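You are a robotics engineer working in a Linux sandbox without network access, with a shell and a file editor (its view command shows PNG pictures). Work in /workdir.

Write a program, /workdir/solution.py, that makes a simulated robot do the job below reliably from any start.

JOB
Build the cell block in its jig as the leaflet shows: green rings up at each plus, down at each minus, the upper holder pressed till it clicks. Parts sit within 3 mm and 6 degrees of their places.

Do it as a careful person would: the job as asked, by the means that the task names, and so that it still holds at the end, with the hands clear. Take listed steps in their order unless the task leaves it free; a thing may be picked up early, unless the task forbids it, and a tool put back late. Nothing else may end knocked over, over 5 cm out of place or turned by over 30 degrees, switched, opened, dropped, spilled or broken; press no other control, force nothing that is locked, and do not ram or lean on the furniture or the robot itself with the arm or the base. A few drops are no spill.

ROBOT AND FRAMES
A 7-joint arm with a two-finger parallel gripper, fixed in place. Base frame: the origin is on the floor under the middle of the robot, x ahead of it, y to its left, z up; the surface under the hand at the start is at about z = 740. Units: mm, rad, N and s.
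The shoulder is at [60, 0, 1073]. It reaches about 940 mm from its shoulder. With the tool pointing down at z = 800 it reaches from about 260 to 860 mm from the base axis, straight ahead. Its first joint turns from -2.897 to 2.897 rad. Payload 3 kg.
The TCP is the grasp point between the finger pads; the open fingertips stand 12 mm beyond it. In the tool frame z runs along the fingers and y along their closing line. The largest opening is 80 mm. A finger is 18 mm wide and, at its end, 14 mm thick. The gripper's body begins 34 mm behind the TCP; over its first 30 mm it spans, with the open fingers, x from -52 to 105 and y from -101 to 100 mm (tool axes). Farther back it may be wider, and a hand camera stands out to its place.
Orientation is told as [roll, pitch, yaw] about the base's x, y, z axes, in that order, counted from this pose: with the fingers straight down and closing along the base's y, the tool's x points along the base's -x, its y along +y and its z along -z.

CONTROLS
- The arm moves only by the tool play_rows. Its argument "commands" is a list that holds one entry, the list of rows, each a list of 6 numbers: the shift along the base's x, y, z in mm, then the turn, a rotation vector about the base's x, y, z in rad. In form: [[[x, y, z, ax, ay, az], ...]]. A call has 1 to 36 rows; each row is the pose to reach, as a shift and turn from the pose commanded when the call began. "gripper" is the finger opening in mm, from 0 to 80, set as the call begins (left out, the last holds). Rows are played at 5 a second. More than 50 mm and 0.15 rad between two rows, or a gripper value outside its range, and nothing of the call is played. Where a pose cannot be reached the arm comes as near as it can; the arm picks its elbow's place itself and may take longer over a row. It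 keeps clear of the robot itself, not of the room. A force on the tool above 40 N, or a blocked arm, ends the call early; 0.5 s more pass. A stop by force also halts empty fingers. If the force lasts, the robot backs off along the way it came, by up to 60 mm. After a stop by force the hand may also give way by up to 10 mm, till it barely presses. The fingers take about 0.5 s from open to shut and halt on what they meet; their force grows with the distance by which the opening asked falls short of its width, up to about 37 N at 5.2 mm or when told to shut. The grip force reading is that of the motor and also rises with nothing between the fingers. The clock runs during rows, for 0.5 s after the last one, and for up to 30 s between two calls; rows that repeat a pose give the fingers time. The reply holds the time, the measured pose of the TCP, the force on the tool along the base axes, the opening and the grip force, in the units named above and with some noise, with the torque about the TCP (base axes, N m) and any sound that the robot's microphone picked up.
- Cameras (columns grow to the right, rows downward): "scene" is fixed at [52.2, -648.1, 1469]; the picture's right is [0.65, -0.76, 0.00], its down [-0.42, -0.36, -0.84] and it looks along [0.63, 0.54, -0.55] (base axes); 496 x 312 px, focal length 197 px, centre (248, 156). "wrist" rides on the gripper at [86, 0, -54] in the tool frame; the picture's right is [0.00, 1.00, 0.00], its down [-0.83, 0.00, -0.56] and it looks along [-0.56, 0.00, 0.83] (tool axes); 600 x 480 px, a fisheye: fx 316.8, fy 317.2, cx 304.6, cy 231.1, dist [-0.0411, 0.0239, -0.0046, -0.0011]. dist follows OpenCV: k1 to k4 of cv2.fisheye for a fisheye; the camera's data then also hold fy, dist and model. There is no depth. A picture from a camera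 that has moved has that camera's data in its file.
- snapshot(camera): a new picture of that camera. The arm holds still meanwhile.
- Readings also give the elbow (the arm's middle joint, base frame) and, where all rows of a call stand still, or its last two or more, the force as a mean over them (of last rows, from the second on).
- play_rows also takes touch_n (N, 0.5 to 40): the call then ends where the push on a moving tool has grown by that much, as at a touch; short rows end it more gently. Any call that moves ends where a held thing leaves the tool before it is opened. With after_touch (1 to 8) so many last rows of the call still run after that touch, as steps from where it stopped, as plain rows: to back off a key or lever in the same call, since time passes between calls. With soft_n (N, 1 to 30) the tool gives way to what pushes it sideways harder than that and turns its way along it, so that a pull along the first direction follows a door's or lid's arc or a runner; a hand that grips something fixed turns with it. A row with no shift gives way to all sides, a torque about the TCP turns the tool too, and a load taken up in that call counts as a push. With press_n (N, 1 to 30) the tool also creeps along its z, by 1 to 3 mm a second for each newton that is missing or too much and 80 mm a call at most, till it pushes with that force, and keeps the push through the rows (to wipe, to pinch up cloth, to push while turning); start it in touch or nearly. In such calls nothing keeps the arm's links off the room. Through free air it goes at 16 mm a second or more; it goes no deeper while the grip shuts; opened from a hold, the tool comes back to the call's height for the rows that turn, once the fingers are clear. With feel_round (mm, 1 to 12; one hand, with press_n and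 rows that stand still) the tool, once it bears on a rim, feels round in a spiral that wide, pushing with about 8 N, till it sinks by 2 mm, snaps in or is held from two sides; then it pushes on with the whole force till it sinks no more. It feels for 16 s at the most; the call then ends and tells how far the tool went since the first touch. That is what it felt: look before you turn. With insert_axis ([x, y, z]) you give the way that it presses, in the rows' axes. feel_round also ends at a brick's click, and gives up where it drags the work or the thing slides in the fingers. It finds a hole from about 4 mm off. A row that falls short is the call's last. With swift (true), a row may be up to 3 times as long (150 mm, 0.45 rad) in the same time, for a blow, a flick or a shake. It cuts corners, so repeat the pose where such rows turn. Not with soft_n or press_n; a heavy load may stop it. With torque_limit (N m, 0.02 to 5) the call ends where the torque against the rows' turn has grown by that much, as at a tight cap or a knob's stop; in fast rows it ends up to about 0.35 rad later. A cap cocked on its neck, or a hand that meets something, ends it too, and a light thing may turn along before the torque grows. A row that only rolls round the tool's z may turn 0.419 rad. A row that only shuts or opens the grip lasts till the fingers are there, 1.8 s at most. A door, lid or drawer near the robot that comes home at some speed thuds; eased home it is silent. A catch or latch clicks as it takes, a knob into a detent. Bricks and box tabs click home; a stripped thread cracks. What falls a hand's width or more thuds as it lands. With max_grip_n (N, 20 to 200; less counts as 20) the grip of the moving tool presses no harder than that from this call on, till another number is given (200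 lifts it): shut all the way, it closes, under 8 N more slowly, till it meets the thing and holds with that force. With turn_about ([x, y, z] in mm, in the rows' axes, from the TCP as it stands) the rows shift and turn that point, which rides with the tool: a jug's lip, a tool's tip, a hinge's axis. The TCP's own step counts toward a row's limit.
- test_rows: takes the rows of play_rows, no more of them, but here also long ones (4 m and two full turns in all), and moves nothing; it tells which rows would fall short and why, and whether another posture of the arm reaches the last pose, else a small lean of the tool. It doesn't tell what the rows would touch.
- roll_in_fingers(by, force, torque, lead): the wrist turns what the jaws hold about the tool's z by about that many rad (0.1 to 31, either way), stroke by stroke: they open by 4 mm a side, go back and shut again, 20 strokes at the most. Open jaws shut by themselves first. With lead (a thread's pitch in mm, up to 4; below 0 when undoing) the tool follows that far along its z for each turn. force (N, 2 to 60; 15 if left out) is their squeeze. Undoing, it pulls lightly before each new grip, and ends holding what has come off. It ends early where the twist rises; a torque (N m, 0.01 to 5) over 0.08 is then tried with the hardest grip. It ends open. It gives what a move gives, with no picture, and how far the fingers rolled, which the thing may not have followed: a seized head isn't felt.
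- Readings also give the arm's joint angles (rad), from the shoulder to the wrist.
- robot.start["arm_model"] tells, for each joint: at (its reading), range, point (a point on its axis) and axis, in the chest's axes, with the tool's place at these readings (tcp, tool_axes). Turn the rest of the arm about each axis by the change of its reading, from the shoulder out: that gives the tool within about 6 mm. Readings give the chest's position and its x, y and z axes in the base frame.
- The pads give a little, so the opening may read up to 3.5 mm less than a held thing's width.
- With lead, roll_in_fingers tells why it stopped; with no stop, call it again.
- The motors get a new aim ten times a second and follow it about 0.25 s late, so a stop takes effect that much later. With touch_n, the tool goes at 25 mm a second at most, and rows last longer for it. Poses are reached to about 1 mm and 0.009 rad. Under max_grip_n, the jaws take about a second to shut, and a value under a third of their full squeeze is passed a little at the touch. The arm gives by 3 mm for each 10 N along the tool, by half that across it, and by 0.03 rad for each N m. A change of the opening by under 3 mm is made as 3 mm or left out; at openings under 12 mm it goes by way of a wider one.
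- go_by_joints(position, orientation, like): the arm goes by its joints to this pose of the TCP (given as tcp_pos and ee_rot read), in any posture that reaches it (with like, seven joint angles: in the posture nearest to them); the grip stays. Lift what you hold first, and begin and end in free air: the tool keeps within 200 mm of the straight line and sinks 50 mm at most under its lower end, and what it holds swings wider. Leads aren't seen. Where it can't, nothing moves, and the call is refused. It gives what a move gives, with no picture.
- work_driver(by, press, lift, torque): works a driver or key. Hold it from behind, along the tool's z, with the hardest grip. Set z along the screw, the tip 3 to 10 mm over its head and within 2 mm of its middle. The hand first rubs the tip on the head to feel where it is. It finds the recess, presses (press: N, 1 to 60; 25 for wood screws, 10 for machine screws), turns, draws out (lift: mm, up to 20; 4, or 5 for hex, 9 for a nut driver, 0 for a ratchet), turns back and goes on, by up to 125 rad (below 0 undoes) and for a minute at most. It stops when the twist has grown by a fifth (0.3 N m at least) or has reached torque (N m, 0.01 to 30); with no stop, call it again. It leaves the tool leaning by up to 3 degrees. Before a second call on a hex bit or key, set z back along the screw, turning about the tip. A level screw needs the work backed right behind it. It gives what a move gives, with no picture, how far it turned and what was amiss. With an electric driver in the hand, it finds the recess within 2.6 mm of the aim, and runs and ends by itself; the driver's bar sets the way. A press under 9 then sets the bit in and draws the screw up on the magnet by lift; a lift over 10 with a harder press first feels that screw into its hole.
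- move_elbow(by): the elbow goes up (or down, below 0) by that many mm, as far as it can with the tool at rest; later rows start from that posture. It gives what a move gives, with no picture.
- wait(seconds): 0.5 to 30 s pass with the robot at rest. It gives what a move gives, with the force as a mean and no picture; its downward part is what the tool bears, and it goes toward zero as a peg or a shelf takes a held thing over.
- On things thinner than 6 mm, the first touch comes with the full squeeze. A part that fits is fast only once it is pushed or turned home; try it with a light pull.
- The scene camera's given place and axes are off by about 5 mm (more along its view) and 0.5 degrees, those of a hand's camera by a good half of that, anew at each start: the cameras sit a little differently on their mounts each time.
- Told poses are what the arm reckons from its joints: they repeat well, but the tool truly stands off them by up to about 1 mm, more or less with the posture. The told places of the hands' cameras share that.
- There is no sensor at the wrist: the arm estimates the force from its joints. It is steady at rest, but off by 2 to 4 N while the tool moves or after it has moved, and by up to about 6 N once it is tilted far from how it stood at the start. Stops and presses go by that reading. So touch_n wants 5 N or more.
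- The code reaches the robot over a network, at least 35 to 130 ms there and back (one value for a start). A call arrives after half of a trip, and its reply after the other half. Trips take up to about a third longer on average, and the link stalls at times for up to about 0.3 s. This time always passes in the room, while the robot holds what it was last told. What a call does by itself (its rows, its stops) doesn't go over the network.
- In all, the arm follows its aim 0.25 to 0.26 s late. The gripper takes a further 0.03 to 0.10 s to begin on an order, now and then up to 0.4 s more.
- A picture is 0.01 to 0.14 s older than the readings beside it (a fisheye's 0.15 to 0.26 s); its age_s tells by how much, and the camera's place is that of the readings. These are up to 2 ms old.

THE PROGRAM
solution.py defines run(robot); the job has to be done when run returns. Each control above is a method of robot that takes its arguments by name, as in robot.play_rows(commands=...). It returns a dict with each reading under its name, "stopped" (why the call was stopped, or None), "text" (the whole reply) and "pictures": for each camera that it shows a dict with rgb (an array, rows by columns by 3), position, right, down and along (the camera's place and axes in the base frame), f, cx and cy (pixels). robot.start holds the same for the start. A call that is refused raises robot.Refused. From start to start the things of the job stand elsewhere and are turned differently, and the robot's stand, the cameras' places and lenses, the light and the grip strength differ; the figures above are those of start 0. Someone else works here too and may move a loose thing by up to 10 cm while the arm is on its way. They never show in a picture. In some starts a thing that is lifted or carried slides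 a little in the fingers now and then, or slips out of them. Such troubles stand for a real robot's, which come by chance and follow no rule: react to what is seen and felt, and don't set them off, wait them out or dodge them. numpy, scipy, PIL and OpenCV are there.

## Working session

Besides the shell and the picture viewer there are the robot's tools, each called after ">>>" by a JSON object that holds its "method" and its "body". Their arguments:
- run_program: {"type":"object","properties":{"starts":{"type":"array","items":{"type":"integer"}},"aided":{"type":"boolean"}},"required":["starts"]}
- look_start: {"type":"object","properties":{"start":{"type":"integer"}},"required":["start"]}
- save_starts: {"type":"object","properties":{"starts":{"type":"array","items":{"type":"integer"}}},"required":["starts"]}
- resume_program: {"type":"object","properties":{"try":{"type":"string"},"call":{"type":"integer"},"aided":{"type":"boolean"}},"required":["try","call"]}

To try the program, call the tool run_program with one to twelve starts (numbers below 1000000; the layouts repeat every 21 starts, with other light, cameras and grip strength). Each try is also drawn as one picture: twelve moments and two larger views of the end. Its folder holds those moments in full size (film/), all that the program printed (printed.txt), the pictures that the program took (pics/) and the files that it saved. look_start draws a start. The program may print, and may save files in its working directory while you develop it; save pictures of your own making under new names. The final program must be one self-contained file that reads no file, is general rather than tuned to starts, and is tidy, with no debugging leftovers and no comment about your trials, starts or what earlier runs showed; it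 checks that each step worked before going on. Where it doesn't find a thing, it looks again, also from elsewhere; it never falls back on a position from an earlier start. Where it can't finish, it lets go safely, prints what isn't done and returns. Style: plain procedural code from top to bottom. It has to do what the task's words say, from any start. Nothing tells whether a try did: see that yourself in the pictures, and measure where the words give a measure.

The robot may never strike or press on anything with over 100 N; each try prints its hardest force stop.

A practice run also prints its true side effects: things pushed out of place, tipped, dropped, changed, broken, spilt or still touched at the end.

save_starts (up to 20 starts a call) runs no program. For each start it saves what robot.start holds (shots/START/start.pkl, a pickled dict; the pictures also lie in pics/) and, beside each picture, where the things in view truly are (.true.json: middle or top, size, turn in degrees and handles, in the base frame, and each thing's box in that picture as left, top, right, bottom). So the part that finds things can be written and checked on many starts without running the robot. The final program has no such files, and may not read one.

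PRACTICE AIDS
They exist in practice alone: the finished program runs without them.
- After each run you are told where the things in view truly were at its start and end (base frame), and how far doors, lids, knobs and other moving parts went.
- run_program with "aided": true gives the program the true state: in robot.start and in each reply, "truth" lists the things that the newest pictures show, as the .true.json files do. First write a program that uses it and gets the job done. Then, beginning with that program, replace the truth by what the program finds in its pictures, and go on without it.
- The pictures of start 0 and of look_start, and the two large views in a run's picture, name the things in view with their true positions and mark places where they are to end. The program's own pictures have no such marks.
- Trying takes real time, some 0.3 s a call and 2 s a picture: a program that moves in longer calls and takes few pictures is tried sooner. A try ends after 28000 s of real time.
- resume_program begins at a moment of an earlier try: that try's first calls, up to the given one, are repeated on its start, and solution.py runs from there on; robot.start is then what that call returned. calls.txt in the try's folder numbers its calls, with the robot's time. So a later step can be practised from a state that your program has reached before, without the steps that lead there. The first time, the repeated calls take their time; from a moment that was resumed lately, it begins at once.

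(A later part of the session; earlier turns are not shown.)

```bash
cd /workdir && cat src/f_find.py src/g_plan.py
```

```text
# ---------------------------------------------------------------- finding the things

def find_jig(view):
    views = [view]
    start = bearing(S['tool'][:3, 3])
    for azimuth in (0, -35, 35, None):
        for _, x, y, yaw in search(views, 'jig', polar(450, start / 2, 0), 550, 0.55):
            T, share = fit(thing('jig', flat(x, y, TABLE + 8.2, yaw)), views[-1:], [8, 8, 0, 0, 0, 4])
            if share > 0.35:
                return thing('jig', T)
        if azimuth is not None:
            views.append(look_from(tool_pose(polar(480, azimuth, 1040), azimuth)))
    raise Trouble('the jig was not found')


def camera_shift(views):
    """How far the camera is off its told place, as the black tips of the open fingers show it."""
    black = np.mean([classify(view['rgb']) == BLACK for view in views], 0) > 0.7
    _, blobs = cv2.connectedComponents(black.astype(np.uint8))
    across, offsets = np.zeros((3, 3)), np.zeros(3)
    for side in BOTH:
        tip = np.array([3.0, side * 43.32, 0.85])
        u, v = project(move(inv(S['mount']), tip)).astype(int)
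        sight = S['mount'][:3, :3] @ unit(S['rays'][blobs == np.median(blobs[v - 9:v + 10, u - 9:u + 10])].mean(0))
        across += np.eye(3) - np.outer(sight, sight)
        offsets += (np.eye(3) - np.outer(sight, sight)) @ (tip - S['mount'][:3, 3])
    return np.linalg.solve(across, offsets)


def calibrate(jig):
    """Look at the jig from several sides, and solve for its pose and the camera's true mount."""
    middle, ahead = jig['pose'][:3, 3], yaw_of(jig['pose']) + 90
    views = [look_from(facing(middle, ahead + yaw, distance, slant))
             for yaw, distance, slant in ((-80, 270, 22), (0, 330, 30), (0, 250, 0), (90, 270, 22), (170, 270, 15))]
    S['mount error'] = np.r_[camera_shift(views), 0, 0, 0]
    jig['pose'], share = fit(jig, views, [8, 8, 0.2, 0.15, 0.15, 3], reaches=(8, 5, 3, 2, 2),
                             mount_spread=[0.1, 0.05, 0.1, 0.7, 0.7, 0.7])
    if share < 0.5:
        raise Trouble('the jig could not be measured')
    return views


def read_marks(jig, views):
    """The sign of each column: 1 where the jig's strip has a red plus, else -1."""
    cross = np.array([(0, 0, 0), (3, 0, 0), (-3, 0, 0), (0, 3, 0), (0, -3, 0)])
    shares = [colour_share(views, move(jig['pose'], cross + (u, MARKS_AT, 0)), RED) for u in COLUMNS]
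    debug('marks', np.array(shares))
    return [1 if share > max(shares) / 2 else -1 for share in shares]


def survey(jig):
    """Pictures of the whole bench, from other places each time."""
    straighten_arm()
    S['surveys'] += 1
    inner, aside = ((470, 0), (410, 8), (440, -8))[S['surveys'] % 3]
    stops = [(inner, a) for a in (40, 11, -18, -47)] + [(720, a) for a in (-50, -29, -8, 13, 34)]
    views = []
    for distance, azimuth in stops:
        azimuth += bearing(jig['pose'][:3, 3]) + aside
        views.append(look_from(tool_pose(polar(distance, azimuth, 1020), azimuth)))
    return views


def known(kind, placed=None):
    return [item for item in S['things'] if item['kind'] == kind and placed in (None, 'placed' in item)]


def nearby(item, distance=170):
    """The other things that may hide this one."""
    return [other for other in S['things'] if other is not item and other['kind'] != 'leaflet'
            and np.linalg.norm(other['pose'][:2, 3] - item['pose'][:2, 3]) < distance]


def best_views(views, point, count=3):
    """The views that show a point, and what is around it, from nearest by."""
    around = point + 40 * np.array([(0, 0, 0), (1, 0, 0), (-1, 0, 0), (0, 1, 0), (0, -1, 0)])
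    costs = []
    for view in views:
        hidden = labels_at(view, project(move(inv(camera_of(view)), around))) == HIDDEN
        costs.append(np.inf if hidden[0] else np.linalg.norm(camera_of(view)[:3, 3] - point) + 100 * hidden.sum())
    return [views[k] for k in np.argsort(costs)[:count] if costs[k] < np.inf]


def blot_out(view, items):
    """The view with these things blotted out."""
    label = view['label'].copy()
    for item in items:
        points = move(inv(camera_of(view)) @ item['pose'], 1.1 * cloud(item['kind']))
        if points[:, 2].min() > 20:
            cv2.fillConvexPoly(label, cv2.convexHull(np.rint(project(points)).astype(np.int32)), HIDDEN)
    return dict(view, label=label)


def end_up(item):
    """1 for a thing the right way up, -1 for one upside down, 0 for one on its side or a leaning cell or board."""
    up = item['pose'][2, 2]
    return int(np.sign(up)) if abs(up) > (0.97 if item['kind'] in ('cell', 'board') else 0.7) else 0


def in_its_stand(board):
    return end_up(board) and any(np.linalg.norm((board['pose'] - stand['pose'])[:2, 3]) < 35 for stand in known('stand'))


def refit(item, views, shift=4.0, rise=0.6, reaches=(8, 5, 3, 2), joined=(), may_turn=True, may_tilt=False):
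    """Fit a thing that rests on something: it is free to shift and turn, but as a rule hardly to rise, nor to tilt."""
    spin = 0 if not may_turn or (item['kind'] == 'cell' and end_up(item)) else shift
    return fit(item, views, [shift, shift, rise, 6 * may_tilt, 6 * may_tilt, spin], nearby(item), reaches,
               pose(rotation=item['pose'][:3, :3].T), joined=joined)


def band_share(cell, views):
    """How well the white band shows at that end of a cell which is taken for plus."""
    sights = [unit(move(inv(cell), camera_of(view)[:3, 3]) * (1, 1, 0)) for view in views]
    return np.mean([colour_share([view], move(cell, 10.3 * sight + [(0, 0, z) for z in (27, 28.6, 30)]), GREY)
                    for view, sight in zip(views, sights)])


def refit_loose(item, views):
    """Fit a loose thing. If it fits poorly as it is, it may have come to lie on something else."""
    kind, lying = item['kind'], end_up(item) == 0
    askew = 0.04 < abs(item['pose'][2, 2]) < 0.997
    T, share = refit(item, views, rise=3.0 if askew else 0.6, may_tilt=askew)
    if share < 0.65 and (lying or kind not in ('cell', 'board', 'stand')):
        propped, better = max((refit(thing(kind, raised(item['pose'], height)), views, 5.0, 5.0, (12, 8, 5, 3, 2),
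                                     may_tilt=True) for height in (0, 10, 22)), key=lambda result: result[1])
        if better > max(0.5, share + 0.15) and move(propped, cloud(kind))[:, 2].min() > TABLE - 3:
            debug('propped', kind, desc(propped), share, better)
            T, share = propped, better - 0.1
    return T, share


def body_pose(kind, point, views, floor):
    """By random trials, the pose near a point in which a part's body keeps to its colour and ends where that ends."""
    colour, _, half = BODIES[kind]
    maps = [dict(view, label=np.sqrt(cv2.GaussianBlur(((view['label'] & colour) > 0) + 0.3 * (view['label'] == HIDDEN),
                                                      (0, 0), 3))) for view in views]
    probes = np.array(list(product(*(np.r_[np.linspace(5 - h, h - 5, 5), -h - 9, h + 9] if h else [0] for h in half))))
    inside = (abs(probes) <= half).all(1)
    weight = np.where(inside, 1 / inside.sum(), -0.5 / (~inside).sum())
    random, middles, turns = np.random.default_rng(0), point[None], Rotation.identity(1)
    for shift, swing in ((25, 2), (12, 0.4), (6, 0.15), (3, 0.07), (1.5, 0.03)):
        chosen = random.integers(len(middles), size=5000)
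        middles = middles[chosen] + random.normal(0, shift, (5000, 3))
        turns = Rotation.from_rotvec(random.normal(0, swing, (5000, 3))) * turns[chosen]
        points = middles[:, None] + probes @ turns.inv().as_matrix()
        score = sum(labels_at(view, project(move(inv(camera_of(view)), points))) @ weight for view in maps)
        best = np.argsort(-score * (points[:, inside, 2].min(1) > floor - 3))[:40]
        middles, turns = middles[best], turns[best]
    return pose(middles[0], turns[0].as_matrix())


def add_if_new(kind, T, confirmed):
    apart = 15 if kind == 'cell' else 25
    if confirmed and all(np.linalg.norm(T[:3, 3] - other['pose'][:3, 3]) > apart for other in known(kind)):
        S['things'].append(thing(kind, T))


def add_stray(kind, views, point, floor=TABLE):
    """Add the part that lies, leans or stands near this point, above the level `floor`, if its outline confirms it."""
    masked = [blot_out(view, [item for item in known(kind) if item['pose'][2, 3] > floor - 10]) for view in views]
    body, middle = body_pose(kind, point, best_views(masked, point, 5), floor), pose((0, 0, BODIES[kind][1]))
    showing = best_views(views, body[:3, 3])
    for reaches in ((12, 8, 5, 3, 2), (5, 3, 2)):
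        fits = [refit(thing(kind, body @ pose((0, 0, z), turn('x', flip)) @ inv(middle)), showing, 4.0, 4.0, reaches,
                      may_tilt=True) for flip in (0, 180) for z in (-7, 0, 7)]
        T, share = max(fits, key=lambda result: result[1] + 0.3 * (kind == 'cell') * band_share(result[0], showing))
        body = T @ middle
    debug('stray', point, kind, desc(T), [round(float(s), 2) for U, s in fits])
    # With so much grey about, a plate has to match well and to lie about level.
    likely = share > 0.42 if kind != 'plate' else share > 0.65 and abs(T[2, 2]) > 0.75
    add_if_new(kind, T, likely and move(T, cloud(kind))[:, 2].min() > floor - 5)


def guesses(pattern, x, y, yaw):
    """The poses that a match of a pattern stands for."""
    if pattern.endswith('end'):
        in_caddy = any((abs(move(inv(caddy['pose']), (x, y, TABLE))) < (66, 43, 9)).all() for caddy in known('caddy'))
        return [pose((x, y, TABLE + 35 + 6 * in_caddy), turn('x', 0 if pattern == 'plus end' else 180))]
    if pattern == 'lying holder':
        return [flat(x, y, TABLE + 32, yaw + a) @ pose((0, v, 0), turn('x', 105)) for a in (0, 180) for v in (0, 12)]
    if pattern == 'lying board':
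        return [flat(x, y, TABLE + 3, yaw + a) @ pose((0, 33, 0), turn('x', 90)) for a in (0, 180)]
    if pattern == 'upturned plate':
        return [flat(x, y, TABLE + 16, yaw + a) @ pose(rotation=turn('x', 143.5)) for a in (0, 90, 180, 270)]
    if pattern == 'stand':
        return [flat(x, y, TABLE + 7.5, yaw) @ pose((u, v, 0)) for u in (0, -20, 20) for v in (-17, 0, 17)]
    return [flat(x, y, TABLE, yaw)]


def places_of(pattern, views, least):
    """Where a pattern matches anywhere on the bench, best first."""
    found = search(views, pattern, polar(600, bearing(S['jig']['pose'][:3, 3]) - 8, 0), 640, least)
    return [(x, y, yaw) for _, x, y, yaw in found if radius((x, y)) < 1000]


def over_the_jig(point, half_sizes):
    return (abs(move(inv(S['jig']['pose']), point)[:2]) < half_sizes).all()


def missing(kind):
    return dict(PARTS, caddy=2)[kind] - len(known(kind))


def add_things(kind, pattern, views, least, least_share=0.4):
    """Add the missing things of a kind that match a pattern and whose outline confirms it."""
    # The block's place is left out, and for the grey plates all of the grey jig.
    left_out = (115, 58) if kind == 'plate' else (80, 32)
    if not missing(kind):
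        return
    for x, y, yaw in places_of(pattern, views, least)[:missing(kind) + 8]:
        if missing(kind) and not over_the_jig((x, y, 0), left_out):
            poses = guesses(pattern, x, y, yaw)
            showing = best_views(views, poses[0][:3, 3])
            T, share = max((refit_loose(thing(kind, T), showing) for T in poses), key=lambda result: result[1])
            add_if_new(kind, T, share > least_share)


def take_stock():
    """Survey the bench and list anew all that is not yet built in."""
    jig = S['jig']
    views = S['survey'] = survey(jig)
    S['things'] = [item for item in S['things'] if 'placed' in item]
    S['things'] += [thing('leaflet', flat(x, y, TABLE, yaw) @ pose(rotation=turn('x', -30))) for _, x, y, yaw
                    in search(views, 'leaflet', polar(850, bearing(jig['pose'][:3, 3]) - 5, 0), 200, 0.6)[:1]]
    add_things('caddy', 'caddy', views, 0.4)
    add_things('cell', 'plus end', views, 0.42)
    add_things('cell', 'minus end', views, 0.6)
    add_things('upper holder', 'upper holder', views, 0.4)
    add_things('lower holder', 'lower holder', views, 0.4)
    add_things('lower holder', 'lying holder', views, 0.3)
    for pattern, least_share in (('plate', 0.75), ('upturned plate', 0.7), ('plate', 0.55)):
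        add_things('plate', pattern, views, 0.4, least_share)
    # In its stand the board shows little of itself; unless it lies somewhere, a faint match will do.
    for pattern, least_share in (('stand', 0.45), ('lying board', 0.4), ('stand', 0.2)):
        add_things('board', pattern, views, 0.3, least_share)
    for board in filter(end_up, known('board', placed=False)):
        S['stand'] = thing('stand', raised(board['pose'], -7.5))
    S['things'] += [S['stand']] if 'stand' in S else []
    # Wherever the colour of a missing part is not accounted for, the hand takes a closer look.
    for kind in filter(missing, ('lower holder', 'cell', 'board', 'upper holder')):
        masked = [blot_out(view, known(kind)) for view in views]
        for x, y, _ in places_of(f'stray {kind}', masked, 0.3)[:missing(kind) + 1]:
            point = np.array([x, y, TABLE + 25])
            if missing(kind) and radius(point) < 900:
                add_stray(kind, look_round(point) + views, point)


def free_spot(without):
    """A place on the bare mat, in easy reach and far from the other things and from the bench's front edge."""
    jig = S['jig']['pose']
    middle = bearing(jig[:3, 3])
    around = np.array([(x, y, 0) for x in range(-100, 101, 25) for y in range(-100, 101, 25)])

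    def merit(spot):
        room = np.linalg.norm(obstacles(spot, without)[:, :2] - spot[:2], axis=1).min(initial=170)
        bare = colour_share(best_views(S['survey'], spot, 1) or S['survey'], spot + around, MAT)
        forward = max(0, -60 - move(inv(jig), spot)[1])
        return room + 200 * bare - forward / 2 - abs(radius(spot) - 560) / 5 - abs(bearing(spot) - middle) / 2

    return max((polar(r, middle + a, TABLE) for r in range(440, 681, 40) for a in range(-42, 43, 6)), key=merit)

# ---------------------------------------------------------------- choosing a grasp

def cloud(kind):
    """Points that fill a thing's shape."""
    clouds = S.setdefault('clouds', {})
    if kind not in clouds:
        points = []
        for part in SHAPES[kind]:
            low, high = np.r_[part['outline'].min(0), part['z'][0]], np.r_[part['outline'].max(0), part['z'][1]]
            axes = [np.linspace(a, b, int((b - a) / 9) + 2) for a, b in zip(low, high)]
            grid = np.stack(np.meshgrid(*axes), -1).reshape(-1, 3)
            edges = part['edges'][:, 0]
            points += [grid[(grid @ part['normals'].T <= part['offsets'] + 0.01).all(1)],
                       edges[(edges[:, 2] > high[2] - 0.01) | (np.arange(len(edges)) % 5 == 0)]]
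        clouds[kind] = np.vstack(points)
    return clouds[kind]


def obstacles(middle, *without):
    points = np.vstack([move(item['pose'], cloud(item['kind'])) for item in S['things']
                        if not any(item is other for other in without)])
    return points[np.linalg.norm(points[:, :2] - middle[:2], axis=1) < 330]


def clearance(T, opening, points):
    """The least distance of fingers, hand, camera and wrist from these points and from the bench."""
    y = opening / 2
    boxes = np.array([[(-9, y, -3), (9, y + 14, 12)], [(-10, y, -34), (10, y + 22, -3)],
                      [(-52, -101, -260), (52, 101, -34)], [(52, -35, -120), (105, 35, -34)]], float)
    wrist = 88 * unit(move(inv(T), SHOULDER) * (1, 1, 0)) - (0, 0, 207)
    up = np.array([T[2, 0], -abs(T[2, 1]), T[2, 2]])
    lowest = T[2, 3] + np.minimum(boxes[:, 0] * up, boxes[:, 1] * up).sum(1).min()
    p = move(inv(T), points[points[:, 2] > lowest - 12])
    gaps = [np.linalg.norm(p - wrist, axis=1).min(initial=82) - 70]
    p[:, 1] = abs(p[:, 1])
    gaps += [np.linalg.norm(np.maximum(np.maximum(low - p, p - high), 0), axis=1).min(initial=12) for low, high in boxes]
    return min(*gaps, 4 * (lowest - TABLE))


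def grasp(item, point, yaw, tilt, width, room=12, cost=0.0, drop=0.0, roll=0.0, twist=0.0):
    """A way to hold a thing: the tool at a point, tilted about the fingers' closing line.

    `drop` is how far over its seat the thing has to be let go. With `roll` or `twist` the fingers
    stand askew to the thing, and swing it round by that much as they close.
    """
    T = tool_pose(point, yaw) @ pose(rotation=turn('y', tilt))
    return {'grip': inv(T) @ item['pose'], 'width': width, 'widest': width + 2 + abs(roll) / 4, 'drop': drop,
            'opening': min(80, width + room + (abs(roll) + abs(twist)) / 2),
            'skew': inv(T) @ turned(T, turn('ZXZ', [yaw + twist, roll, -yaw]), T[:3, 3]),
            'cost': cost + abs(tilt) / 2 + abs(twist) + 2 * abs(roll)}


def tool_on(item, hold):
    """Where the tool has to be for this grasp."""
    return item['pose'] @ inv(hold['grip']) @ hold['skew']


def either_way(largest, steps=(0, 7, 14, 22, 30, 37, 43, 50)):
    return sorted({side * angle for angle in steps for side in BOTH if angle <= largest})


def cell_grasps(cell, roughly):
    middle, axis = cell['pose'][:3, 3], cell['pose'][:3, 2]
    if end_up(cell):
        top, yaws = middle + 35 * end_up(cell) * axis, range(0, 360, 15)
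        return ([grasp(cell, top - (0, 0, depth), yaw, tilt, 21, cost=8 - depth, roll=roll)
                 for depth in (8, 0) for yaw in yaws for tilt in either_way(50 if roughly else 30)
                 for roll in either_way(32 * roughly, (0, 12, 24, 32))]
                + [grasp(cell, top + (0, 0, 3.5), yaw, 0, 21, cost=25, drop=8.5) for yaw in yaws if not roughly])
    along = np.degrees(np.arctan2(axis[1], axis[0]))
    across = [grasp(cell, middle + x * axis + (0, 0, 6 + abs(tilt) / 30 + high), along + a, tilt, 21,
                    cost=abs(x) / 10 + 3 * high, twist=twist)
              for x in (0, 30, -30) for a in (0, 180) for tilt in either_way(43) for high in (0, 3.5)
              for twist in either_way(30, (0, 15, 30))]
    return across + [grasp(cell, middle + (0, 0, 6 + abs(tilt) / 30), along + a, tilt, 70, cost=15)
                     for a in (90, 270) for tilt in either_way(43)]


def grasps(item, roughly=False):
    """Ways to hold a thing for building it in or, `roughly`, just for bringing it nearer."""
    kind, standing = item['kind'], end_up(item)
    if kind == 'cell':
        return cell_grasps(item, roughly)
    # The grips are worked out on a level copy at the origin; they hold for the thing however it lies.
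    copy = thing(kind, pose(rotation=turn('x', 0 if standing == 1 else 90)))
    if kind == 'lower holder' and not standing:
        return [grasp(copy, (x, -along, 7), yaw, tilt, 8.7, 16, abs(along - 40) / 4)
                for x in (78, -78) for along in (28, 40, 50) for yaw in (90, 270) for tilt in either_way(43)]
    if kind == 'lower holder':
        return [grasp(copy, (x, 0, 74.5 + abs(tilt) / 12), yaw, tilt, 4.6, 18)
                for x in (80, -80) for yaw in (90, 270) for tilt in either_way(43 if roughly else 14)]
    if kind == 'upper holder':
        by_a_tab = [grasp(copy, (x, 0, 15 + abs(tilt) / 12 + abs(roll) / 4), yaw, tilt, 14, cost=30, roll=roll, twist=twist)
                    for x in (84, -84) for yaw in (0, 180) for tilt in either_way(37)
                    for roll in either_way(16, (0, 8, 16)) for twist in either_way(20, (0, 20)) if roughly]
        return by_a_tab + [grasp(copy, (x, 0, 14.5 + abs(tilt) / 15), yaw, tilt, 59.5, cost=abs(x) / 3)
                           for x in either_way(62 * roughly, (0, 24.5, 49, 62)) for yaw in (0, 180)
                           for tilt in either_way(37 if roughly else 22)]
    if kind == 'plate' and standing != 1:
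        return [grasp(copy, (0, 0, 29), yaw, tilt, 0.4, 10, roll=roll)
                for yaw in (0, 180) for tilt in either_way(22) for roll in either_way(54, (0, 24, 30, 36, 45, 54))]
    if kind == 'plate':
        return [grasp(copy, (0, 0, 15 + abs(tilt) / 12), yaw, tilt, 14 if yaw % 180 else 0.6, 16, yaw % 180 / 6,
                      twist=twist)
                for yaw in range(0, 360, 90 if roughly else 180) for tilt in either_way(43 if roughly else 30)
                for twist in either_way(30 * (roughly and yaw % 180 == 0), (0, 15, 30))]
    if not standing:
        return [grasp(copy, (x, -33, high + min(3, abs(tilt) / 6)), yaw, tilt, 65.8, 14,
                      abs(x) / 4 + abs(tilt) + 2 * abs(twist) + 2 * high, twist=twist)
                for x in either_way(60, (0, 20, 40, 60)) for yaw in (0, 180) for tilt in either_way(37)
                for twist in either_way(12, (0, 12)) for high in (11, 13)]
    if not roughly:
        return [grasp(copy, (0, 0, 67), yaw, 0, 1.6, 18, drop=16) for yaw in (0, 180)]
    return [grasp(copy, (x, 0, 66 + abs(tilt) / 12), yaw, tilt, 1.6, 18, abs(x) / 6 + 2 * abs(twist), twist=twist)
            for x in either_way(70, (0, 25, 50, 70)) for yaw in (0, 180) for tilt in either_way(50)
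            for twist in either_way(25, (0, 7, 14, 20, 25))]


def rating(T, opening, points):
    """What it costs to put the hand at T; infinite where it cannot go."""
    angles = angles_of(T)
    wrist, sideways = angles[0] - bearing(T[:3, 3]), angles[1:] @ unit(T[:2, 3] - SHOULDER[:2])
    reach = min(reach_left(T), reach_left(above(T)))
    if T[2, 2] > -0.6 or abs(wrist - 45) > min(150, 165 - abs(sideways)) or reach < 3:
        return np.inf
    gap = clearance(T, opening, points)
    return np.inf if gap < 1.2 else 40 / gap + abs(wrist - 30) / 60 + 6 * max(0, 8 - reach)


def best_seat(hold, seats, points):
    """Of the poses that a held thing may end in, the one that suits the hand best: (cost, pose)."""
    return min(((rating(raised(seat, hold['drop'] + 1.5) @ inv(hold['grip']), hold['width'] + 6, points), seat)
                for seat in seats), key=lambda option: option[0])


def times_tried(T):
    """How often the hand has gone for a thing at this place, and from this side."""
    steps = [as_step(inv(T) @ earlier) for earlier in S['tried']]
    return sum(np.linalg.norm(step[:3]) < 15 and np.linalg.norm(step[3:]) < 10 for step in steps)


def choose_grasp(item, seats, options, ignoring=()):
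    """The best grasp that serves both for picking a thing up and for setting it on one of the seats."""
    here, there = obstacles(item['pose'][:3, 3], item, *ignoring), obstacles(seats[0][:3, 3], item)
    everything = np.vstack([here, move(item['pose'], cloud(item['kind']))])
    best, choice = np.inf, None
    for hold in sorted(options, key=lambda hold: hold['cost']):
        if hold['cost'] + 6 > best:
            break
        T = tool_on(item, hold)
        cost = hold['cost'] + rating(T, hold['opening'], here)
        way_in = [T] + [raised(backed(T, 45), z) for z in (0, 15, 30, 45, 60)]
        if (cost + 3 < best and reach_left(above(way_in[1])) > 2
                and all(reach_left(U) > 2 and clearance(U, hold['opening'], everything) > 1.2 for U in way_in)):
            cost += best_seat(hold, seats, there)[0] + 8 * times_tried(T)
            if cost < best:
                best, choice = cost, hold
    return choice


def choose_drag(item, distance=90):
    """Where the shut fingers, set on a thing, begin a drag into the open that sweeps up nothing else, and its shift."""
    body = move(item['pose'], cloud(item['kind']))
    middle, footprint = body.mean(0), cKDTree(body[:, :2])
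    others = obstacles(middle, item)
    spots = [middle, middle + 0.6 * (min(body, key=radius) - middle)]
    spots = [np.r_[spot[:2], body[footprint.query_ball_point(spot[:2], 10), 2].max(initial=TABLE)] for spot in spots]
    options = []
    for way in (turn('z', heading)[:, 0] for heading in range(0, 360, 10)):
        gaps = np.array([footprint.query((others - s * way)[:, :2])[0] for s in np.linspace(0, distance, 6)])
        swept = ((gaps[0] > 9) & (gaps.min(0) < 6) | (gaps[-1] < 6)).sum()
        cost = swept - gaps[-1].min(initial=40) + abs(radius(middle + distance * way) - 600) / 5
        options += [(cost + abs(tilt) / 3 + 25 * k, way,
                     tool_pose(spot + (0, 0, abs(tilt) / 6), yaw) @ pose(rotation=turn('y', tilt)))
                    for k, spot in enumerate(spots) for yaw in range(0, 360, 30)
                    for tilt in either_way(45, (0, 15, 30, 45)) if cost < 120]
    for _, way, T in sorted(options, key=lambda option: option[0]):
        path = [pose(s * way) @ backed(T, 12) for s in np.linspace(0, distance, 5)]
        if all(rating(U, 0, others) < 20 for U in path + [raised(path[0], 20)]):
            return path[0], distance * way
    return None, None
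```

```bash
cd /workdir && cat src/h_hand.py
```

```text
# ---------------------------------------------------------------- picking and placing

# For each kind, heights over its seat: where it hovers for a last look, and where it may first touch.
HOVER = {'lower holder': 30, 'cell': 85, 'board': 90, 'upper holder': 35, 'plate': 30}
ENTRY = {'lower holder': 8, 'cell': 13.5, 'board': 70.5, 'upper holder': 10, 'plate': 3}


def locate(item, views):
    """Measure a thing where it is expected."""
    T, share = refit_loose(item, views)
    debug('locate', item['kind'], T[:3, 3] - item['pose'][:3, 3], round(share, 2))
    if share < 0.4:
        raise Trouble(f"the {item['kind']} is not where it was")
    item['pose'] = T


def locate_from_above(item, views):
    """Edge-on the board looks like the mat, so from above it can only be followed by its stand."""
    if item['kind'] != 'board' or not end_up(item):
        locate(item, views)
    elif in_its_stand(item):
        offset = inv(S['stand']['pose']) @ item['pose']
        locate(S['stand'], views)
        item['pose'] = S['stand']['pose'] @ offset


def ring_shows(cell, views):
    """Whether the upper end of a standing cell has the green ring."""
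    circle = [(x, y, 35 * end_up(cell)) for x, y in disc(7.5)['outline']]
    return colour_share(views, move(cell['pose'], circle), RING) > 0.4


def pick(item, hold):
    """Take two last looks at a thing, come at it along the fingers and grip it."""
    T = tool_on(item, hold)
    S['tried'].append(T)
    yaw, *lean = angles_of(T)
    over, ready, points = within_reach(facing(T[:3, 3], yaw, 150, 8, lean)), backed(T, 45), obstacles(T[:3, 3])
    while over[2, 3] < CRUISE and any(clearance(U, hold['opening'], points) < 10
                                      for U in leg(over, raised(ready, over[2, 3] - ready[2, 3]), 15) + [over]):
        over = raised(over, 15)
    views = [look_from(over, gripper=float(hold['opening']))]
    locate_from_above(item, views)
    ready = backed(tool_on(item, hold), 45)
    glide(raised(ready, max(0, over[2, 3] - ready[2, 3])), ready, pace=20)
    views.append(look())
    locate_from_above(item, views[1:])
    locate_from_above(item, views)
    if item['kind'] == 'cell' and end_up(item) == (-1 if ring_shows(item, views) else 1):
        raise Trouble('the cell stands the other way up')
    T = tool_on(item, hold)
    glide(backed(T, 25), touch_n=12)
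    settle(backed(T, 25), 0.4)
    if item['kind'] == 'board' and not end_up(item):
        push_down(backed(T, -4), 6)
        S['aim'] = S['tool']
    else:
        glide(T, pace=5, touch_n=12)
    close_on(item, hold)


def close_on(item, hold):
    """Shut the fingers. They centre and square the thing, so only errors along their faces remain."""
    error = as_step(inv(tool_on(item, hold)) @ S['tool'])
    grip = inv(nudge(error * (1, 0, 1, 0, 1, 0))) @ hold['grip']
    width = fingers(0)
    debug('pick', item['kind'], error, 'width', width, S['reading']['gripper_force'])
    if not max(0.2, hold['width'] - 4) < width < hold['widest']:
        raise Trouble(f"the fingers missed the {item['kind']}")
    S['held'] = item
    item.update(hold=hold, grip=grip, pose=S['tool'] @ grip)


def lift():
    glide(raised(S['aim'], 25), pace=8)


def over_the_block(item, view):
    """The board's lit edge is as pale as the mat; over the jig, though, any green will do for it."""
    if item['kind'] != 'board':
        return view
    return dict(view, label=np.where(view['label'] == MAT, PCB, view['label']))


def board_overhang(board, view, height):
    """How much farther toward the camera than expected the held board's green runs, at this height on it."""
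    grip, x = board['grip'], np.arange(40, 105, 0.25)
    lines = [[(np.sign(grip[0, 0]) * u, v, height) for u in x] for v in np.arange(-4.5, 4.6, 0.5)]
    pixels = project(move(inv(camera_of(view)) @ view['tool'] @ grip, lines)).astype(np.float32)
    r, g, b = cv2.split(cv2.remap(view['rgb'], pixels, None, cv2.INTER_LINEAR))
    green = ((g - np.maximum(r, b)) / (g + 20)).max(0) > 0.12
    return x[np.cumsum(green - 0.7).argmax()] - 76.9


def measure_board(board, view):
    """Edge-on, the held board shows just how it stands sideways and where it ends; tells whether it hangs true."""
    grip = board['grip']
    board['pose'] = view['tool'] @ grip
    T, share = fit(board, [over_the_block(board, view)], [0, 1, 0, 0.25, 0, 0.25], nearby(board), (5, 3, 2), inv(grip))
    board['grip'] = inv(view['tool']) @ T
    overhang = board_overhang(board, view, 0)
    debug('board', as_step(board['grip'] @ inv(grip)), round(share, 2), 'overhang', overhang)
    board['grip'] = pose((np.clip(overhang, -8, 8), 0, 0)) @ board['grip']
    return abs(overhang) < 2.5


def measure_grip(item, view):
    """Find how the held thing sits in the fingers: as it was gripped, unless it has clearly slid or swung."""
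    item['pose'] = view['tool'] @ item['grip']
    pivot, others, view = inv(item['grip']), nearby(item), over_the_block(item, view)
    trials = [(0, 0, [0.2, 1, 0, 0.6, 0.2, 0.6], 0.0), (0, 0, [0.4, 1, 2, 0.6, 5, 0.6], 0.06)]
    trials += [(slide, swing, [0.4, 1, 3, 0.6, 5, 0.6], 0.12)
               for slide, swing in [(4 * k, 0) for k in range(5)] + [(0, a) for a in (-16, -8, 8, 16)]]
    fits = []
    for slide, swing, spread, penalty in trials:
        start = raised(view['tool'] @ pose(rotation=turn('y', swing)) @ item['grip'], -slide)
        T, share = fit(thing(item['kind'], start), [view], spread, others, (10, 6, 3, 2) if penalty else (5, 3, 2), pivot)
        fits.append((share - penalty, T))
    share, T = max(fits, key=lambda result: result[0])
    debug('grip', as_step(inv(view['tool']) @ T @ pivot), [round(float(f[0]), 2) for f in fits])
    if share < 0.3:
        raise Trouble(f"the {item['kind']} is not in the fingers as it should be")
    item['pose'], item['grip'] = T, inv(view['tool']) @ T


def measure_base(base, view):
    """Where the view shows the thing that is built on. Its place is noted; its height is known and stays."""
    cells = known('cell', placed=True) if base['kind'] == 'lower holder' else []
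    # The upper holder hides all but one end of the block and the jig, which does not tell how they are turned.
    hidden = S['held'] is not None and S['held']['kind'] == 'upper holder'
    T, share = refit(base, [view], 1.0, 0.5, (6, 4, 3, 2), cells + [S['jig']] * hidden, may_turn=not hidden)
    debug('base', as_step(inv(base['pose']) @ T), round(share, 2))
    if share < 0.3:
        raise Trouble(f"the {base['kind']} is not where it was")
    if not hidden:
        change = levelled(T, base['pose'][2, 3]) @ inv(base['pose'])
        for member in [base] + cells:
            member['pose'] = change @ member['pose']
    return T


def push_down(goal, force, pace=2):
    """Go down toward a pose until the push reaches this force; returns the height that is left."""
    follow(leg(S['aim'], goal, pace) + [goal] * 2, touch_n=force)
    return S['tool'][2, 3] - goal[2, 3]


def thread_board(board, goal):
    """Enter the board between the posts: one corner, that against its post, then the other. Tells whether both are in."""
    grip = board['grip']
    side, seat = np.sign(grip[0, 0]), raised(goal, -board['hold']['drop']) @ grip

    def held_at(shift, height, tilt):
        tipped = turned(np.eye(4), turn('y', side * tilt), np.array([side * 77, 0, 0]))
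        return seat @ pose((side * shift, 0, height)) @ tipped @ inv(grip)

    glide(held_at(-2, 73.5, 3), held_at(-2, 65.5, 3), pace=1.5)
    for shift in (1.4, 2.4, 3.4):
        glide(held_at(shift, 65.5, 3), held_at(shift, 65.5, 1.5), held_at(shift, 65, 0), held_at(0, 64, 0), pace=1.5)
        debug('threaded', shift, as_step(inv(S['aim']) @ S['tool']), S['reading']['contact_force'])
        if S['tool'][2, 3] < S['aim'][2, 3] + 2:
            return True
    return False


def ease_on(goal):
    """Push the upper holder onto the cells, going along wherever its lead-ins steer it; tells whether it is on."""
    for _ in range(4):
        left = push_down(raised(goal, -2), 14) - 2
        debug('down', as_step(inv(goal) @ S['tool']), S['reading']['contact_force'])
        if not 5.5 < left < 8.2:
            break
        goal = pose((S['tool'] - goal)[:3, 3] * (1.2, 1.2, 0)) @ goal
        glide(raised(goal, left + 1.5))
    return left < 7


def lower(item, goal, slack):
    """Lower a held thing into its seat; tells whether it is in, or for a shallow seat within `slack` of that."""
    kind = item['kind']
    if kind == 'upper holder':
        return ease_on(goal)
    if kind == 'board' and not thread_board(item, goal):
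        return False
    left = push_down(raised(goal, -1), 9) - 1
    debug('down', as_step(inv(goal) @ S['tool']), S['reading']['contact_force'])
    if kind == 'board':
        overhang = board_overhang(item, look(), 54)
        debug('overhang', overhang)
        return left < 4 and abs(overhang) < 4
    # Feeling round would swing a cell that is held by its very end, and with a plate it would drag the block.
    if item['hold']['drop'] or kind == 'plate':
        return left < slack
    if left > 4:
        follow([S['aim']] * 4, press_n=9, feel_round=3, insert_axis=[0, 0, -1])
        S['aim'] = S['tool']
        debug('felt', as_step(inv(goal) @ S['tool']), [l for l in S['reading']['text'].split('\n') if 'touch' in l])
    return S['tool'][2, 3] < goal[2, 3] + 4


def let_go():
    """Open the fingers a little and draw them off."""
    item, S['held'] = S['held'], None
    fingers(max(item.pop('hold')['width'] + 6, 12))
    lift()


def hover_over(item, base, seats):
    """Carry the held thing over the one of its seats (poses on the thing `base`) that suits the hand best."""
    _, seat = best_seat(item['hold'], [base['pose'] @ seat for seat in seats], obstacles(base['pose'][:3, 3], item))
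    travel(raised(seat, HOVER[item['kind']]) @ inv(item['grip']))
    return inv(base['pose']) @ seat


def insert(item, base, seats):
    """Line the held thing up with its seat by sight, and lower it in; where it catches, try a little to the side."""
    kind, seat = item['kind'], hover_over(item, base, seats)
    for k, aside in enumerate(((0, 0), (0, 0), (0, -0.9), (0, 0.9), (-0.9, 0), (0.9, 0),
                               (-0.8, -0.8), (0.8, 0.8), (-0.8, 0.8), (0.8, -0.8))):
        view = look()
        if kind != 'board':
            measure_grip(item, view)
        elif not measure_board(item, view):
            regrip_board(item)
            seat = hover_over(item, base, seats)
            continue
        under = measure_base(base, view)
        if kind in ('upper holder', 'plate'):
            # The play of the layers adds up, so the upper ones keep toward the middle of the jig.
            under = under @ pose((0, np.clip(move(inv(under), S['jig']['pose'][:3, 3])[1] / 2, -0.8, 0.8), 0))
        T = under @ pose((*aside, 0)) @ seat @ inv(item['grip'])
        glide(raised(T, HOVER[kind]), pace=12)
        if not follow(leg(S['aim'], raised(T, ENTRY[kind] + 3), 5), touch_n=12):
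            settle(raised(T, ENTRY[kind] + 3))
            debug('settled', as_step(inv(raised(T, ENTRY[kind] + 3)) @ S['tool']), S['reading']['contact_force'])
            if lower(item, raised(T, item['hold']['drop']), min(1.2 + 0.25 * k, 2.3)):
                item['pose'] = base['pose'] @ seat
                return
        glide(raised(S['aim'], T[2, 3] + HOVER[kind] - S['aim'][2, 3]), pace=8)
    raise Trouble(f'the {kind} would not go in')


def land(item, seats, force=8):
    """Carry the held thing to one of these poses on the mat, and lower it till it bears."""
    cost, seat = best_seat(dict(item['hold'], drop=0), seats, obstacles(seats[0][:3, 3], item))
    if cost == np.inf:
        raise Trouble(f"there is no way to put the {item['kind']} down")
    travel(raised(seat, 40) @ inv(item['grip']))
    if item['kind'] == 'cell':
        measure_grip(item, look())
    T = seat @ inv(item['grip'])
    glide(raised(T, 40), pace=12, touch_n=12)
    if not follow(leg(S['aim'], raised(T, 15), 5), touch_n=12):
        settle(raised(T, 15), 0.4)
    push_down(raised(T, -force / 4), force, 1.5)
    debug('landed', as_step(inv(T) @ S['tool']), S['reading']['contact_force'])
    if np.linalg.norm((S['tool'] - T)[:3, 3]) > 14:
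        raise Trouble(f"the {item['kind']} could not be put down")
    item['pose'] = seat


def across_the_block():
    """The poses in which the board lies flat on the cells and juts out over an end of the block."""
    block = known('lower holder', placed=True)[0]['pose']
    return [block @ flat(0, 0, 0, yaw) @ flat(37, 0, 75.5, 90) @ pose(rotation=turn('x', 90)) for yaw in (0, 180)]


def take_by_its_faces(board):
    """Lay the board, pinched by its edges, across the block; then scoop it up from the side by its upper edge."""
    land(board, across_the_block())
    let_go()
    glide(raised(S['aim'], 50))
    locate(board, [look()])
    board['pose'] = board['pose'] @ pose(rotation=turn('x', -25))
    hold = min((grasp(thing('board', np.eye(4)), (0, 0, 58), yaw, 0, 1.6) for yaw in (0, 180)),
               key=lambda hold: abs(angles_of(tool_on(board, hold))[0] - 45))
    T = tool_on(board, hold)
    travel(backed(T, 45), gripper=70.0)
    settle(S['aim'], 0.5)
    glide(T, pace=5, touch_n=12)
    for opening in (55, 40, 25, 12):
        fingers(opening)
    close_on(board, hold)
    lift()


def regrip_board(board):
    """Stand the held board on the mat, which squares it, and take it anew: from straight above, by its middle."""
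    land(board, on_the_mat(board, 1), 12)
    hold = max(grasps(board), key=lambda hold: tool_on(board, hold)[:3, 1] @ S['aim'][:3, 1])
    fingers(12)
    S['held'] = None
    glide(tool_on(board, hold), pace=8)
    settle(tool_on(board, hold), 0.4)
    close_on(board, hold)
    lift()


def on_the_mat(item, sign):
    """The poses in which a thing can be left at a free spot; `sign` tells which end is up, or is 0 to lay it down."""
    tilts, roll = [90 - 90 * sign], 0 if sign else np.degrees(np.arctan2(*item['pose'][2, :2]))
    if item['kind'] == 'cell' and end_up(item) and not sign:
        # A standing cell cannot be laid flat, but from this slant it falls over.
        tilts = [90 - 50 * end_up(item)]
    if item['kind'] == 'plate' and end_up(item) != 1:
        # Likewise a plate that is held by an edge falls on its face.
        tilts, roll = [65], 0
    if item['kind'] == 'lower holder' and not end_up(item):
        # On its side the holder leans on its posts; it rights itself once it is most of the way up.
        tilts = [15, 30] if sign else [111]
    rests = [pose(rotation=turn('XZ', [tilt, roll])) for tilt in tilts]
    x, y, z = free_spot(item)
    return [flat(x, y, z - move(rest, cloud(item['kind']))[:, 2].min(), yaw) @ rest
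            for rest in rests for yaw in range(0, 360, 15)]


def drag_into_the_open(item):
    """The last resort for a thing that cannot be gripped where it lies. The bench has to be surveyed anew after it."""
    T, shift = (None, None) if item['kind'] == 'cell' and end_up(item) else choose_drag(item)
    if T is None:
        raise Trouble(f"the {item['kind']} is out of reach")
    debug('drag', item['kind'], desc(T), shift)
    travel(raised(T, 45), gripper=0.0)
    push_down(raised(T, -6), 6, 5)
    debug('touch', desc(S['tool']), S['reading']['contact_force'])
    follow(leg(S['aim'], pose(shift) @ S['aim'], 5), press_n=6, insert_axis=[0, 0, -1])
    debug('dragged', desc(S['tool']), S['reading']['contact_force'])
    S['aim'] = S['tool']
    raise Trouble(f"the {item['kind']} could not be gripped and has been dragged into the open")


def parts_in_the_way(item, seats):
    """The loose parts that have to go before the hand can get at a thing."""
    parts = [part for kind in PARTS if kind != 'board' for part in known(kind, placed=False) if part is not item]
    parts.sort(key=lambda part: np.linalg.norm(part['pose'][:3, 3] - item['pose'][:3, 3]))
    for count in range(6):
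        hold = choose_grasp(item, seats, grasps(item, roughly=True), parts[:count])
        if hold is not None:
            return [part for part in parts[:count]
                    if clearance(tool_on(item, hold), hold['opening'], move(part['pose'], cloud(part['kind']))) < 2]
    return []


def move_aside(item, seats):
    hold = choose_grasp(item, seats, grasps(item, roughly=True))
    if hold is None:
        drag_into_the_open(item)
    debug('nearer', item['kind'], item['pose'][:3, 3], angles_of(tool_on(item, hold)), as_step(hold['skew'])[3:], seats[0][:3, 3])
    pick(item, hold)
    lift()
    land(item, seats)
    let_go()


def make_room(item, sign):
    for part in parts_in_the_way(item, on_the_mat(item, sign)):
        move_aside(part, on_the_mat(part, end_up(part)))


def bring_nearer(item, sign):
    """Move a thing that is too far off, hemmed in, lying or upside down to where it can be gripped properly."""
    if end_up(item) == -sign or item['kind'] == 'plate' and not end_up(item):
        make_room(item, 0)
        move_aside(item, on_the_mat(item, 0))
        raise Trouble(f"a {item['kind']} was the wrong way up and has been tipped over")
    if end_up(item) == 0 and choose_grasp(item, on_the_mat(item, sign), grasps(item, roughly=True)) is None:
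        make_room(item, 0)
        # The hand can stand a thing up best when the end that has to go up points away from the robot.
        move_aside(item, [T for T in on_the_mat(item, 0) if sign * T[:2, 2] @ unit(T[:2, 3] - SHOULDER[:2]) > 0.3])
    make_room(item, sign)
    move_aside(item, on_the_mat(item, sign))
    if item['kind'] == 'lower holder':
        item['pose'] = levelled(item['pose'], TABLE)
```

```bash
cd /workdir && cat src/i_job.py; cat dev/hook.py
```

```text
# ---------------------------------------------------------------- the job

def leaflet_steps(signs):
    """What is built in, in order: a name, the kind of part, what it goes on, its poses there, and a cell's sign."""
    steps = [('lower holder', 'lower holder', 'jig', [flat(0, 0, 1.8, yaw) for yaw in (0, 180)], 1)]
    for sign, mark in ((1, 'plus'), (-1, 'minus')):
        steps += [(f'{mark} cell in the {row} row, column {column + 1}', 'cell', 'lower holder',
                   [flat(COLUMNS[column], v, 36.9, yaw) @ pose(rotation=turn('x', 90 - 90 * sign))
                    for yaw in range(0, 360, 15)], sign)
                  for row, v in (('far', 17.5), ('near', -17.5)) for column in range(6) if signs[column] == sign]
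    steps += [('board', 'board', 'lower holder', [flat(0, 0, 2, yaw) for yaw in (0, 180)], 1),
              ('upper holder', 'upper holder', 'lower holder', [flat(0, 0, 62.6, yaw) for yaw in (0, 180)], 1)]
    return steps + [(f'nickel plate {k + 1}', 'plate', 'upper holder', [flat(u, 0, 11.7, yaw) for yaw in (0, 180)], 1)
                    for k, u in enumerate(POCKETS)]


def inspect_board(board):
    """Look at one face of the board from two sides, and measure its upper edge and its stand."""
    middle = move(board['pose'], (0, 0, 25))
    yaw = bearing(middle) + wrap(yaw_of(board['pose']) + 90 - bearing(middle), 180)
    views = [look_from(within_reach(facing(middle, yaw + side, 230, 35))) for side in (-30, 30)]
    locate(board, views)
    height = TABLE + 7.5 * (board['pose'][2, 3] > TABLE + 4)
    if in_its_stand(board):
        fits = [refit(thing('stand', board['pose'] @ pose((u, 0, -7.5))), views, reaches=(12, 6, 3, 2))
                for u in (0, -15, 15, -30, 30)]
        S['stand']['pose'], _ = max(fits, key=lambda result: result[1])
    T, _ = fit(board, views, [2, 2, 0.3, 1.5, 0, 1], nearby(board), (5, 3, 2))
    debug('inspect', as_step(inv(board['pose']) @ T), as_step(inv(T) @ S['stand']['pose']))
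    board['pose'] = levelled(T @ pose((0, 0, 60)), height)


def choose_part(kind, seats, sign):
    """A loose part for these seats and the grasp for it. The farthest part that will do goes first."""
    parts = sorted(known(kind, placed=False), key=lambda item: -radius(item['pose'][:3, 3]))
    if not parts:
        raise Trouble(f'no {kind} was found')
    for item in parts:
        if end_up(item) == sign:
            if kind == 'board':
                inspect_board(item)
            hold = choose_grasp(item, seats, grasps(item))
            if hold is not None:
                return item, hold
    # A cell that stands the other way up is turned over only if it is not needed as it is.
    spare = [item for item in parts if end_up(item) != -sign or kind == 'plate'
             or kind == 'cell' and sum(end_up(other) == -sign for other in known(kind)) > PARTS[kind] / 2]
    if not spare:
        raise Trouble(f'no {kind} for this place was found')
    item = min(spare, key=lambda item: (-sign * end_up(item), radius(item['pose'][:3, 3])))
    if kind != 'board':
        bring_nearer(item, sign)
        return None, None
    hold = choose_grasp(item, on_the_mat(item, 1) if end_up(item) else across_the_block(), grasps(item, roughly=True))
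    propped = abs(item['pose'][2, 1]) < 0.975
    if not end_up(item) and (hold is None or propped and choose_drag(item)[0] is not None):
        drag_into_the_open(item)
    return item, hold


def clicked():
    return bool(S['heard'] & {'snap', 'click'})


def press_home(holder):
    """Press on the upper holder with the shut fingers, keeping it in the middle of the block, till it clicks.

    If it does not, its pose is left as it was seen, so that it can be taken off again.
    """
    glide(raised(S['aim'], 25))
    seen, share = refit(thing(holder['kind'], raised(holder['pose'], 4)), [look()], 2.0, 3.0)
    debug('resting', seen[:3, 3] - holder['pose'][:3, 3], round(share, 2))
    if share < 0.4:
        raise Trouble('the upper holder does not sit on the cells')
    if seen[2, 3] > holder['pose'][2, 3] + 8.5:
        holder['pose'] = seen
        return
    middle = tool_pose(move(holder['pose'], (0, 0, 23.7)), angles_of(S['aim'])[0])
    T = pose((seen - holder['pose'])[:3, 3] * (1, 1, 0)) @ middle
    fingers(0)
    glide(raised(T, 10), pace=8, touch_n=12)
    settle(raised(T, 10), 0.4)
    rest = S['reading']['contact_force'][2]
    for height in range(3, -14, -2):
        stopped = follow([raised(T, height)] * 3)
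        push = S['reading']['contact_force'][2] - rest
        debug('press', height, (S['tool'] - middle)[:3, 3], S['reading']['contact_force'])
        if stopped or clicked() or push > 30:
            break
        if push > 3:
            T = pose((middle - S['tool'])[:3, 3] * (0.7, 0.7, 0)) @ T
    for pace in (2, 5):
        if not clicked():
            glide(raised(T, 10))
            push_down(raised(T, -20), 38, pace)
            debug('hard press', (S['tool'] - middle)[:3, 3], S['reading']['contact_force'])
    glide(raised(middle, 15), pace=8)
    if not clicked():
        holder['pose'] = seen


def sits(item, views):
    """Whether the views show a thing where it belongs. If so, it counts as built in."""
    T, share = refit(item, [over_the_block(item, view) for view in views], rise=2.0)
    off = T[:3, 3] - item['pose'][:3, 3]
    debug('placed', off, as_step(inv(item['pose']) @ T)[3:], round(share, 2))
    if share > 0.4 and np.linalg.norm(off[:2]) < 3 and abs(off[2]) < 4:
        item['placed'] = True
        if item['kind'].endswith('holder'):
            yaw = yaw_of(S['jig']['pose'])
            item['pose'] = flat(*T[:2, 3], item['pose'][2, 3], yaw + wrap(yaw_of(T) - yaw, 180))
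    return 'placed' in item


def inspect_block(holder):
    """Look straight down on the block, and measure where it stands."""
    middle = np.r_[holder['pose'][:2, 3], TABLE + 82]
    yaw = bearing(middle) + 30 + wrap(yaw_of(holder['pose']) - bearing(middle) - 30, 180)
    view = look_from(facing(middle, yaw, 170, 25), gripper=80.0)
    measure_base(holder, view)
    S['jig']['pose'], _ = refit(S['jig'], [view], 1.0, 0.3, (5, 3, 2), may_turn=False)
    return view


def confirm(item, base):
    """Check by sight, if need be from several sides, that a thing sits where it was put."""
    glide(raised(S['aim'], 25))
    views, middle, seat = [look()], item['pose'][:3, 3], inv(base['pose']) @ item['pose']
    if sits(item, views):
        return
    views += [inspect_block(base)] + look_round(middle)
    item['pose'] = base['pose'] @ seat
    if not sits(item, views):
        raise Trouble(f"the {item['kind']} does not sit in its place")


def build_in(kind, base_kind, seats, sign):
    base = known(base_kind, placed=True)[0]
    straighten_arm()
    if kind in ('upper holder', 'plate'):
        inspect_block(base)
    for _ in range(2):
        item, hold = choose_part(kind, [base['pose'] @ seat for seat in seats], sign)
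        if hold is not None:
            break
    else:
        raise Trouble(f'the {kind} cannot be gripped')
    debug('PART', kind, item['pose'][:3, 3], angles_of(tool_on(item, hold)), inv(hold['grip'])[:3, 3])
    for _ in range(3):
        pick(item, hold)
        lift()
        if kind == 'board' and not end_up(item):
            take_by_its_faces(item)
        if kind == 'board' and not hold['drop']:
            regrip_board(item)
        S['heard'] = set()
        insert(item, base, seats)
        let_go()
        if kind == 'upper holder' and not clicked():
            press_home(item)
        if kind != 'upper holder' or clicked():
            return confirm(item, base)
        print('The upper holder has not clicked; it is taken off and set on again.')
    raise Trouble('the upper holder does not click')


def clear_hand():
    """After a step went wrong: put down what is still held, and raise the hand."""
    item = S['held']
    if item is not None and S['reading']['opening'] > max(0.2, item['hold']['width'] - 4):
        try:
            glide(above(S['aim']), pace=12)
            item['pose'] = S['aim'] @ item['grip']
            land(item, on_the_mat(item, end_up(item)))
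        except Trouble:
            if S['held'] is not None:
                push_down(raised(S['aim'], TABLE - S['aim'][2, 3]), 8, 5)
    S['held'] = None
    fingers(min(80, max(S['reading']['opening'] + 8, 14)))
    follow(leg(S['aim'], above(S['aim']), 12))
    follow(leg(S['aim'], tool_pose(polar(560, bearing(S['aim'][:3, 3]), 980), angles_of(S['aim'])[0]), 25))


def prepare(robot):
    """Find the jig, calibrate on it and survey the bench; returns the steps to do."""
    S.update(robot=robot, held=None, heard=set(), tried=[], surveys=-1)
    note(robot.start)
    S['aim'] = S['tool']
    learn_camera(robot.start['pictures']['wrist'], S['tool'])
    jig = S['jig'] = find_jig(make_view(robot.start['pictures']['wrist'], robot.start['opening']))
    straighten_arm()
    steps = leaflet_steps(read_marks(jig, calibrate(jig)))
    jig['placed'], S['things'] = True, [jig]
    take_stock()
    return steps


def look_in_seat(kind, base_kind, seats, sign):
    """Look for a missing part in its seat, and tell whether it sits there. Elsewhere on the block it counts as loose."""
    item = thing(kind, known(base_kind, placed=True)[0]['pose'] @ seats[0])
    middle, block = item['pose'][:3, 3], S['jig']['pose'][:3, 3]
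    S['things'] = [other for other in S['things']
                   if 'placed' in other or other['kind'] != kind or np.linalg.norm(other['pose'][:3, 3] - middle) > 10]
    if not missing(kind):
        return False
    views = look_round(middle)
    if kind != 'upper holder' and sits(item, views):
        S['things'].append(item)
        return True
    add_stray(kind, views, middle + (0, 0, 8), move(item['pose'], cloud(kind))[:, 2].min())
    for u in (0, -60, 60):
        if missing(kind):
            add_stray(kind, views, move(S['jig']['pose'], (u, 0, 85)), block[2] + 72)
    return False


def do_step(name, kind, *where):
    """Do one step; after a mishap, take stock anew and try again."""
    for attempt in range(12):
        try:
            if attempt:
                clear_hand()
                take_stock()
                if look_in_seat(kind, *where):
                    return
                for cell in known('cell', placed=False):
                    if over_the_jig(cell['pose'][:3, 3], (90, 40)):
                        move_aside(cell, on_the_mat(cell, end_up(cell)))
                debug(checkpoint('stock'))
            debug('STEP', name)
            return build_in(kind, *where)
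        except (Trouble, S['robot'].Refused) as trouble:
            print(f'{name}: {trouble}')
    raise Trouble(f'gave up on the {name}')


def run(robot):
    steps = [('whole block',)]
    try:
        steps = prepare(robot)
        while steps:
            debug(checkpoint(steps=steps))
            do_step(*steps[0])
            steps.pop(0)
        print('The cell block is built.')
    except (Trouble, robot.Refused) as trouble:
        print(f'Stopped: {trouble}. Not done:', '; '.join(step[0] for step in steps))
    try:
        clear_hand()
    except (Trouble, robot.Refused) as trouble:
        print(f'The hand could not be cleared: {trouble}')

# ---- development hooks
import pickle, time, base64, zlib
LOG=[]; TR={}; CALLS=[0]; RESUME=None; OLD=False
_make_view=make_view
def make_view(picture, opening):
    v=_make_view(picture, opening); q=dict(picture); q['opening']=opening; q['call']=CALLS[0]
    q['things']=pickle.loads(pickle.dumps(S.get('things',[]))); q.pop('truth',None); LOG.append(q); v['n']=len(LOG)-1
    return v
def debug(*a):
    if a[0] is not None: print(f'[{CALLS[0]} p{len(LOG)-1}]',*a)
class Proxy:
    def __init__(s,r): s.r=r
    def __getattr__(s,k):
        f=getattr(s.r,k)
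        if k not in ('play_rows','snapshot','wait','go_by_joints','move_elbow','test_rows'): return f
        def g(**kw):
            r=f(**kw); CALLS[0]+=1
            for t in r.get('truth',[]): TR[(t['name'],tuple(t['centre']))]=t
            S['truth']=r.get('truth',S.get('truth'))
            snd={q:r[q] for q in r if 'sound' in q or 'heard' in q}
            if (r.get('stopped') and 'as much as was asked' not in r['stopped']) or any(snd.values()) or 'click' in r['text'] or 'thud' in r['text']: debug('>>',str(r['stopped'])[:60],snd,r['tcp_pos'])
            return r
        return g
def dump(**more):
    pickle.dump(dict(pics=LOG,truth=list(TR.values()),mount=S['mount'],lens=S['lens'],err=S['mount error'],things=S.get('things'),**more),open('log.pkl','wb'))
def checkpoint(tag='',steps=None):
    if steps is not None: S['steps']=steps
    open(f'state_{CALLS[0]}.pkl','wb').write(zlib.compress(pickle.dumps({k:v for k,v in S.items() if k not in('robot','rays','clouds','survey')}|{'survey':[dict(v,rgb=None) for v in S['survey']]}))); debug('CHECKPOINT',tag)
def restore(robot):
    S.update(pickle.loads(zlib.decompress(base64.b64decode(RESUME[1])))); CALLS[0]=RESUME[0]
    if OLD: S['mount error']=as_step(S['mount']@nudge(S['mount error'])@inv(S['mount']))
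    S['robot']=Proxy(robot); S['rays']=rays(np.dstack(np.meshgrid(np.arange(600),np.arange(480))).astype(float))
np.set_printoptions(precision=2,suppress=True,linewidth=170)
def desc(T):
    z=T[:3,2]; return f'[{T[0,3]:.2f} {T[1,3]:.2f} {T[2,3]:.2f} yaw {yaw_of(T):.2f} tilt {np.degrees(z[0]):.2f} {np.degrees(z[1]):.2f}]'
```

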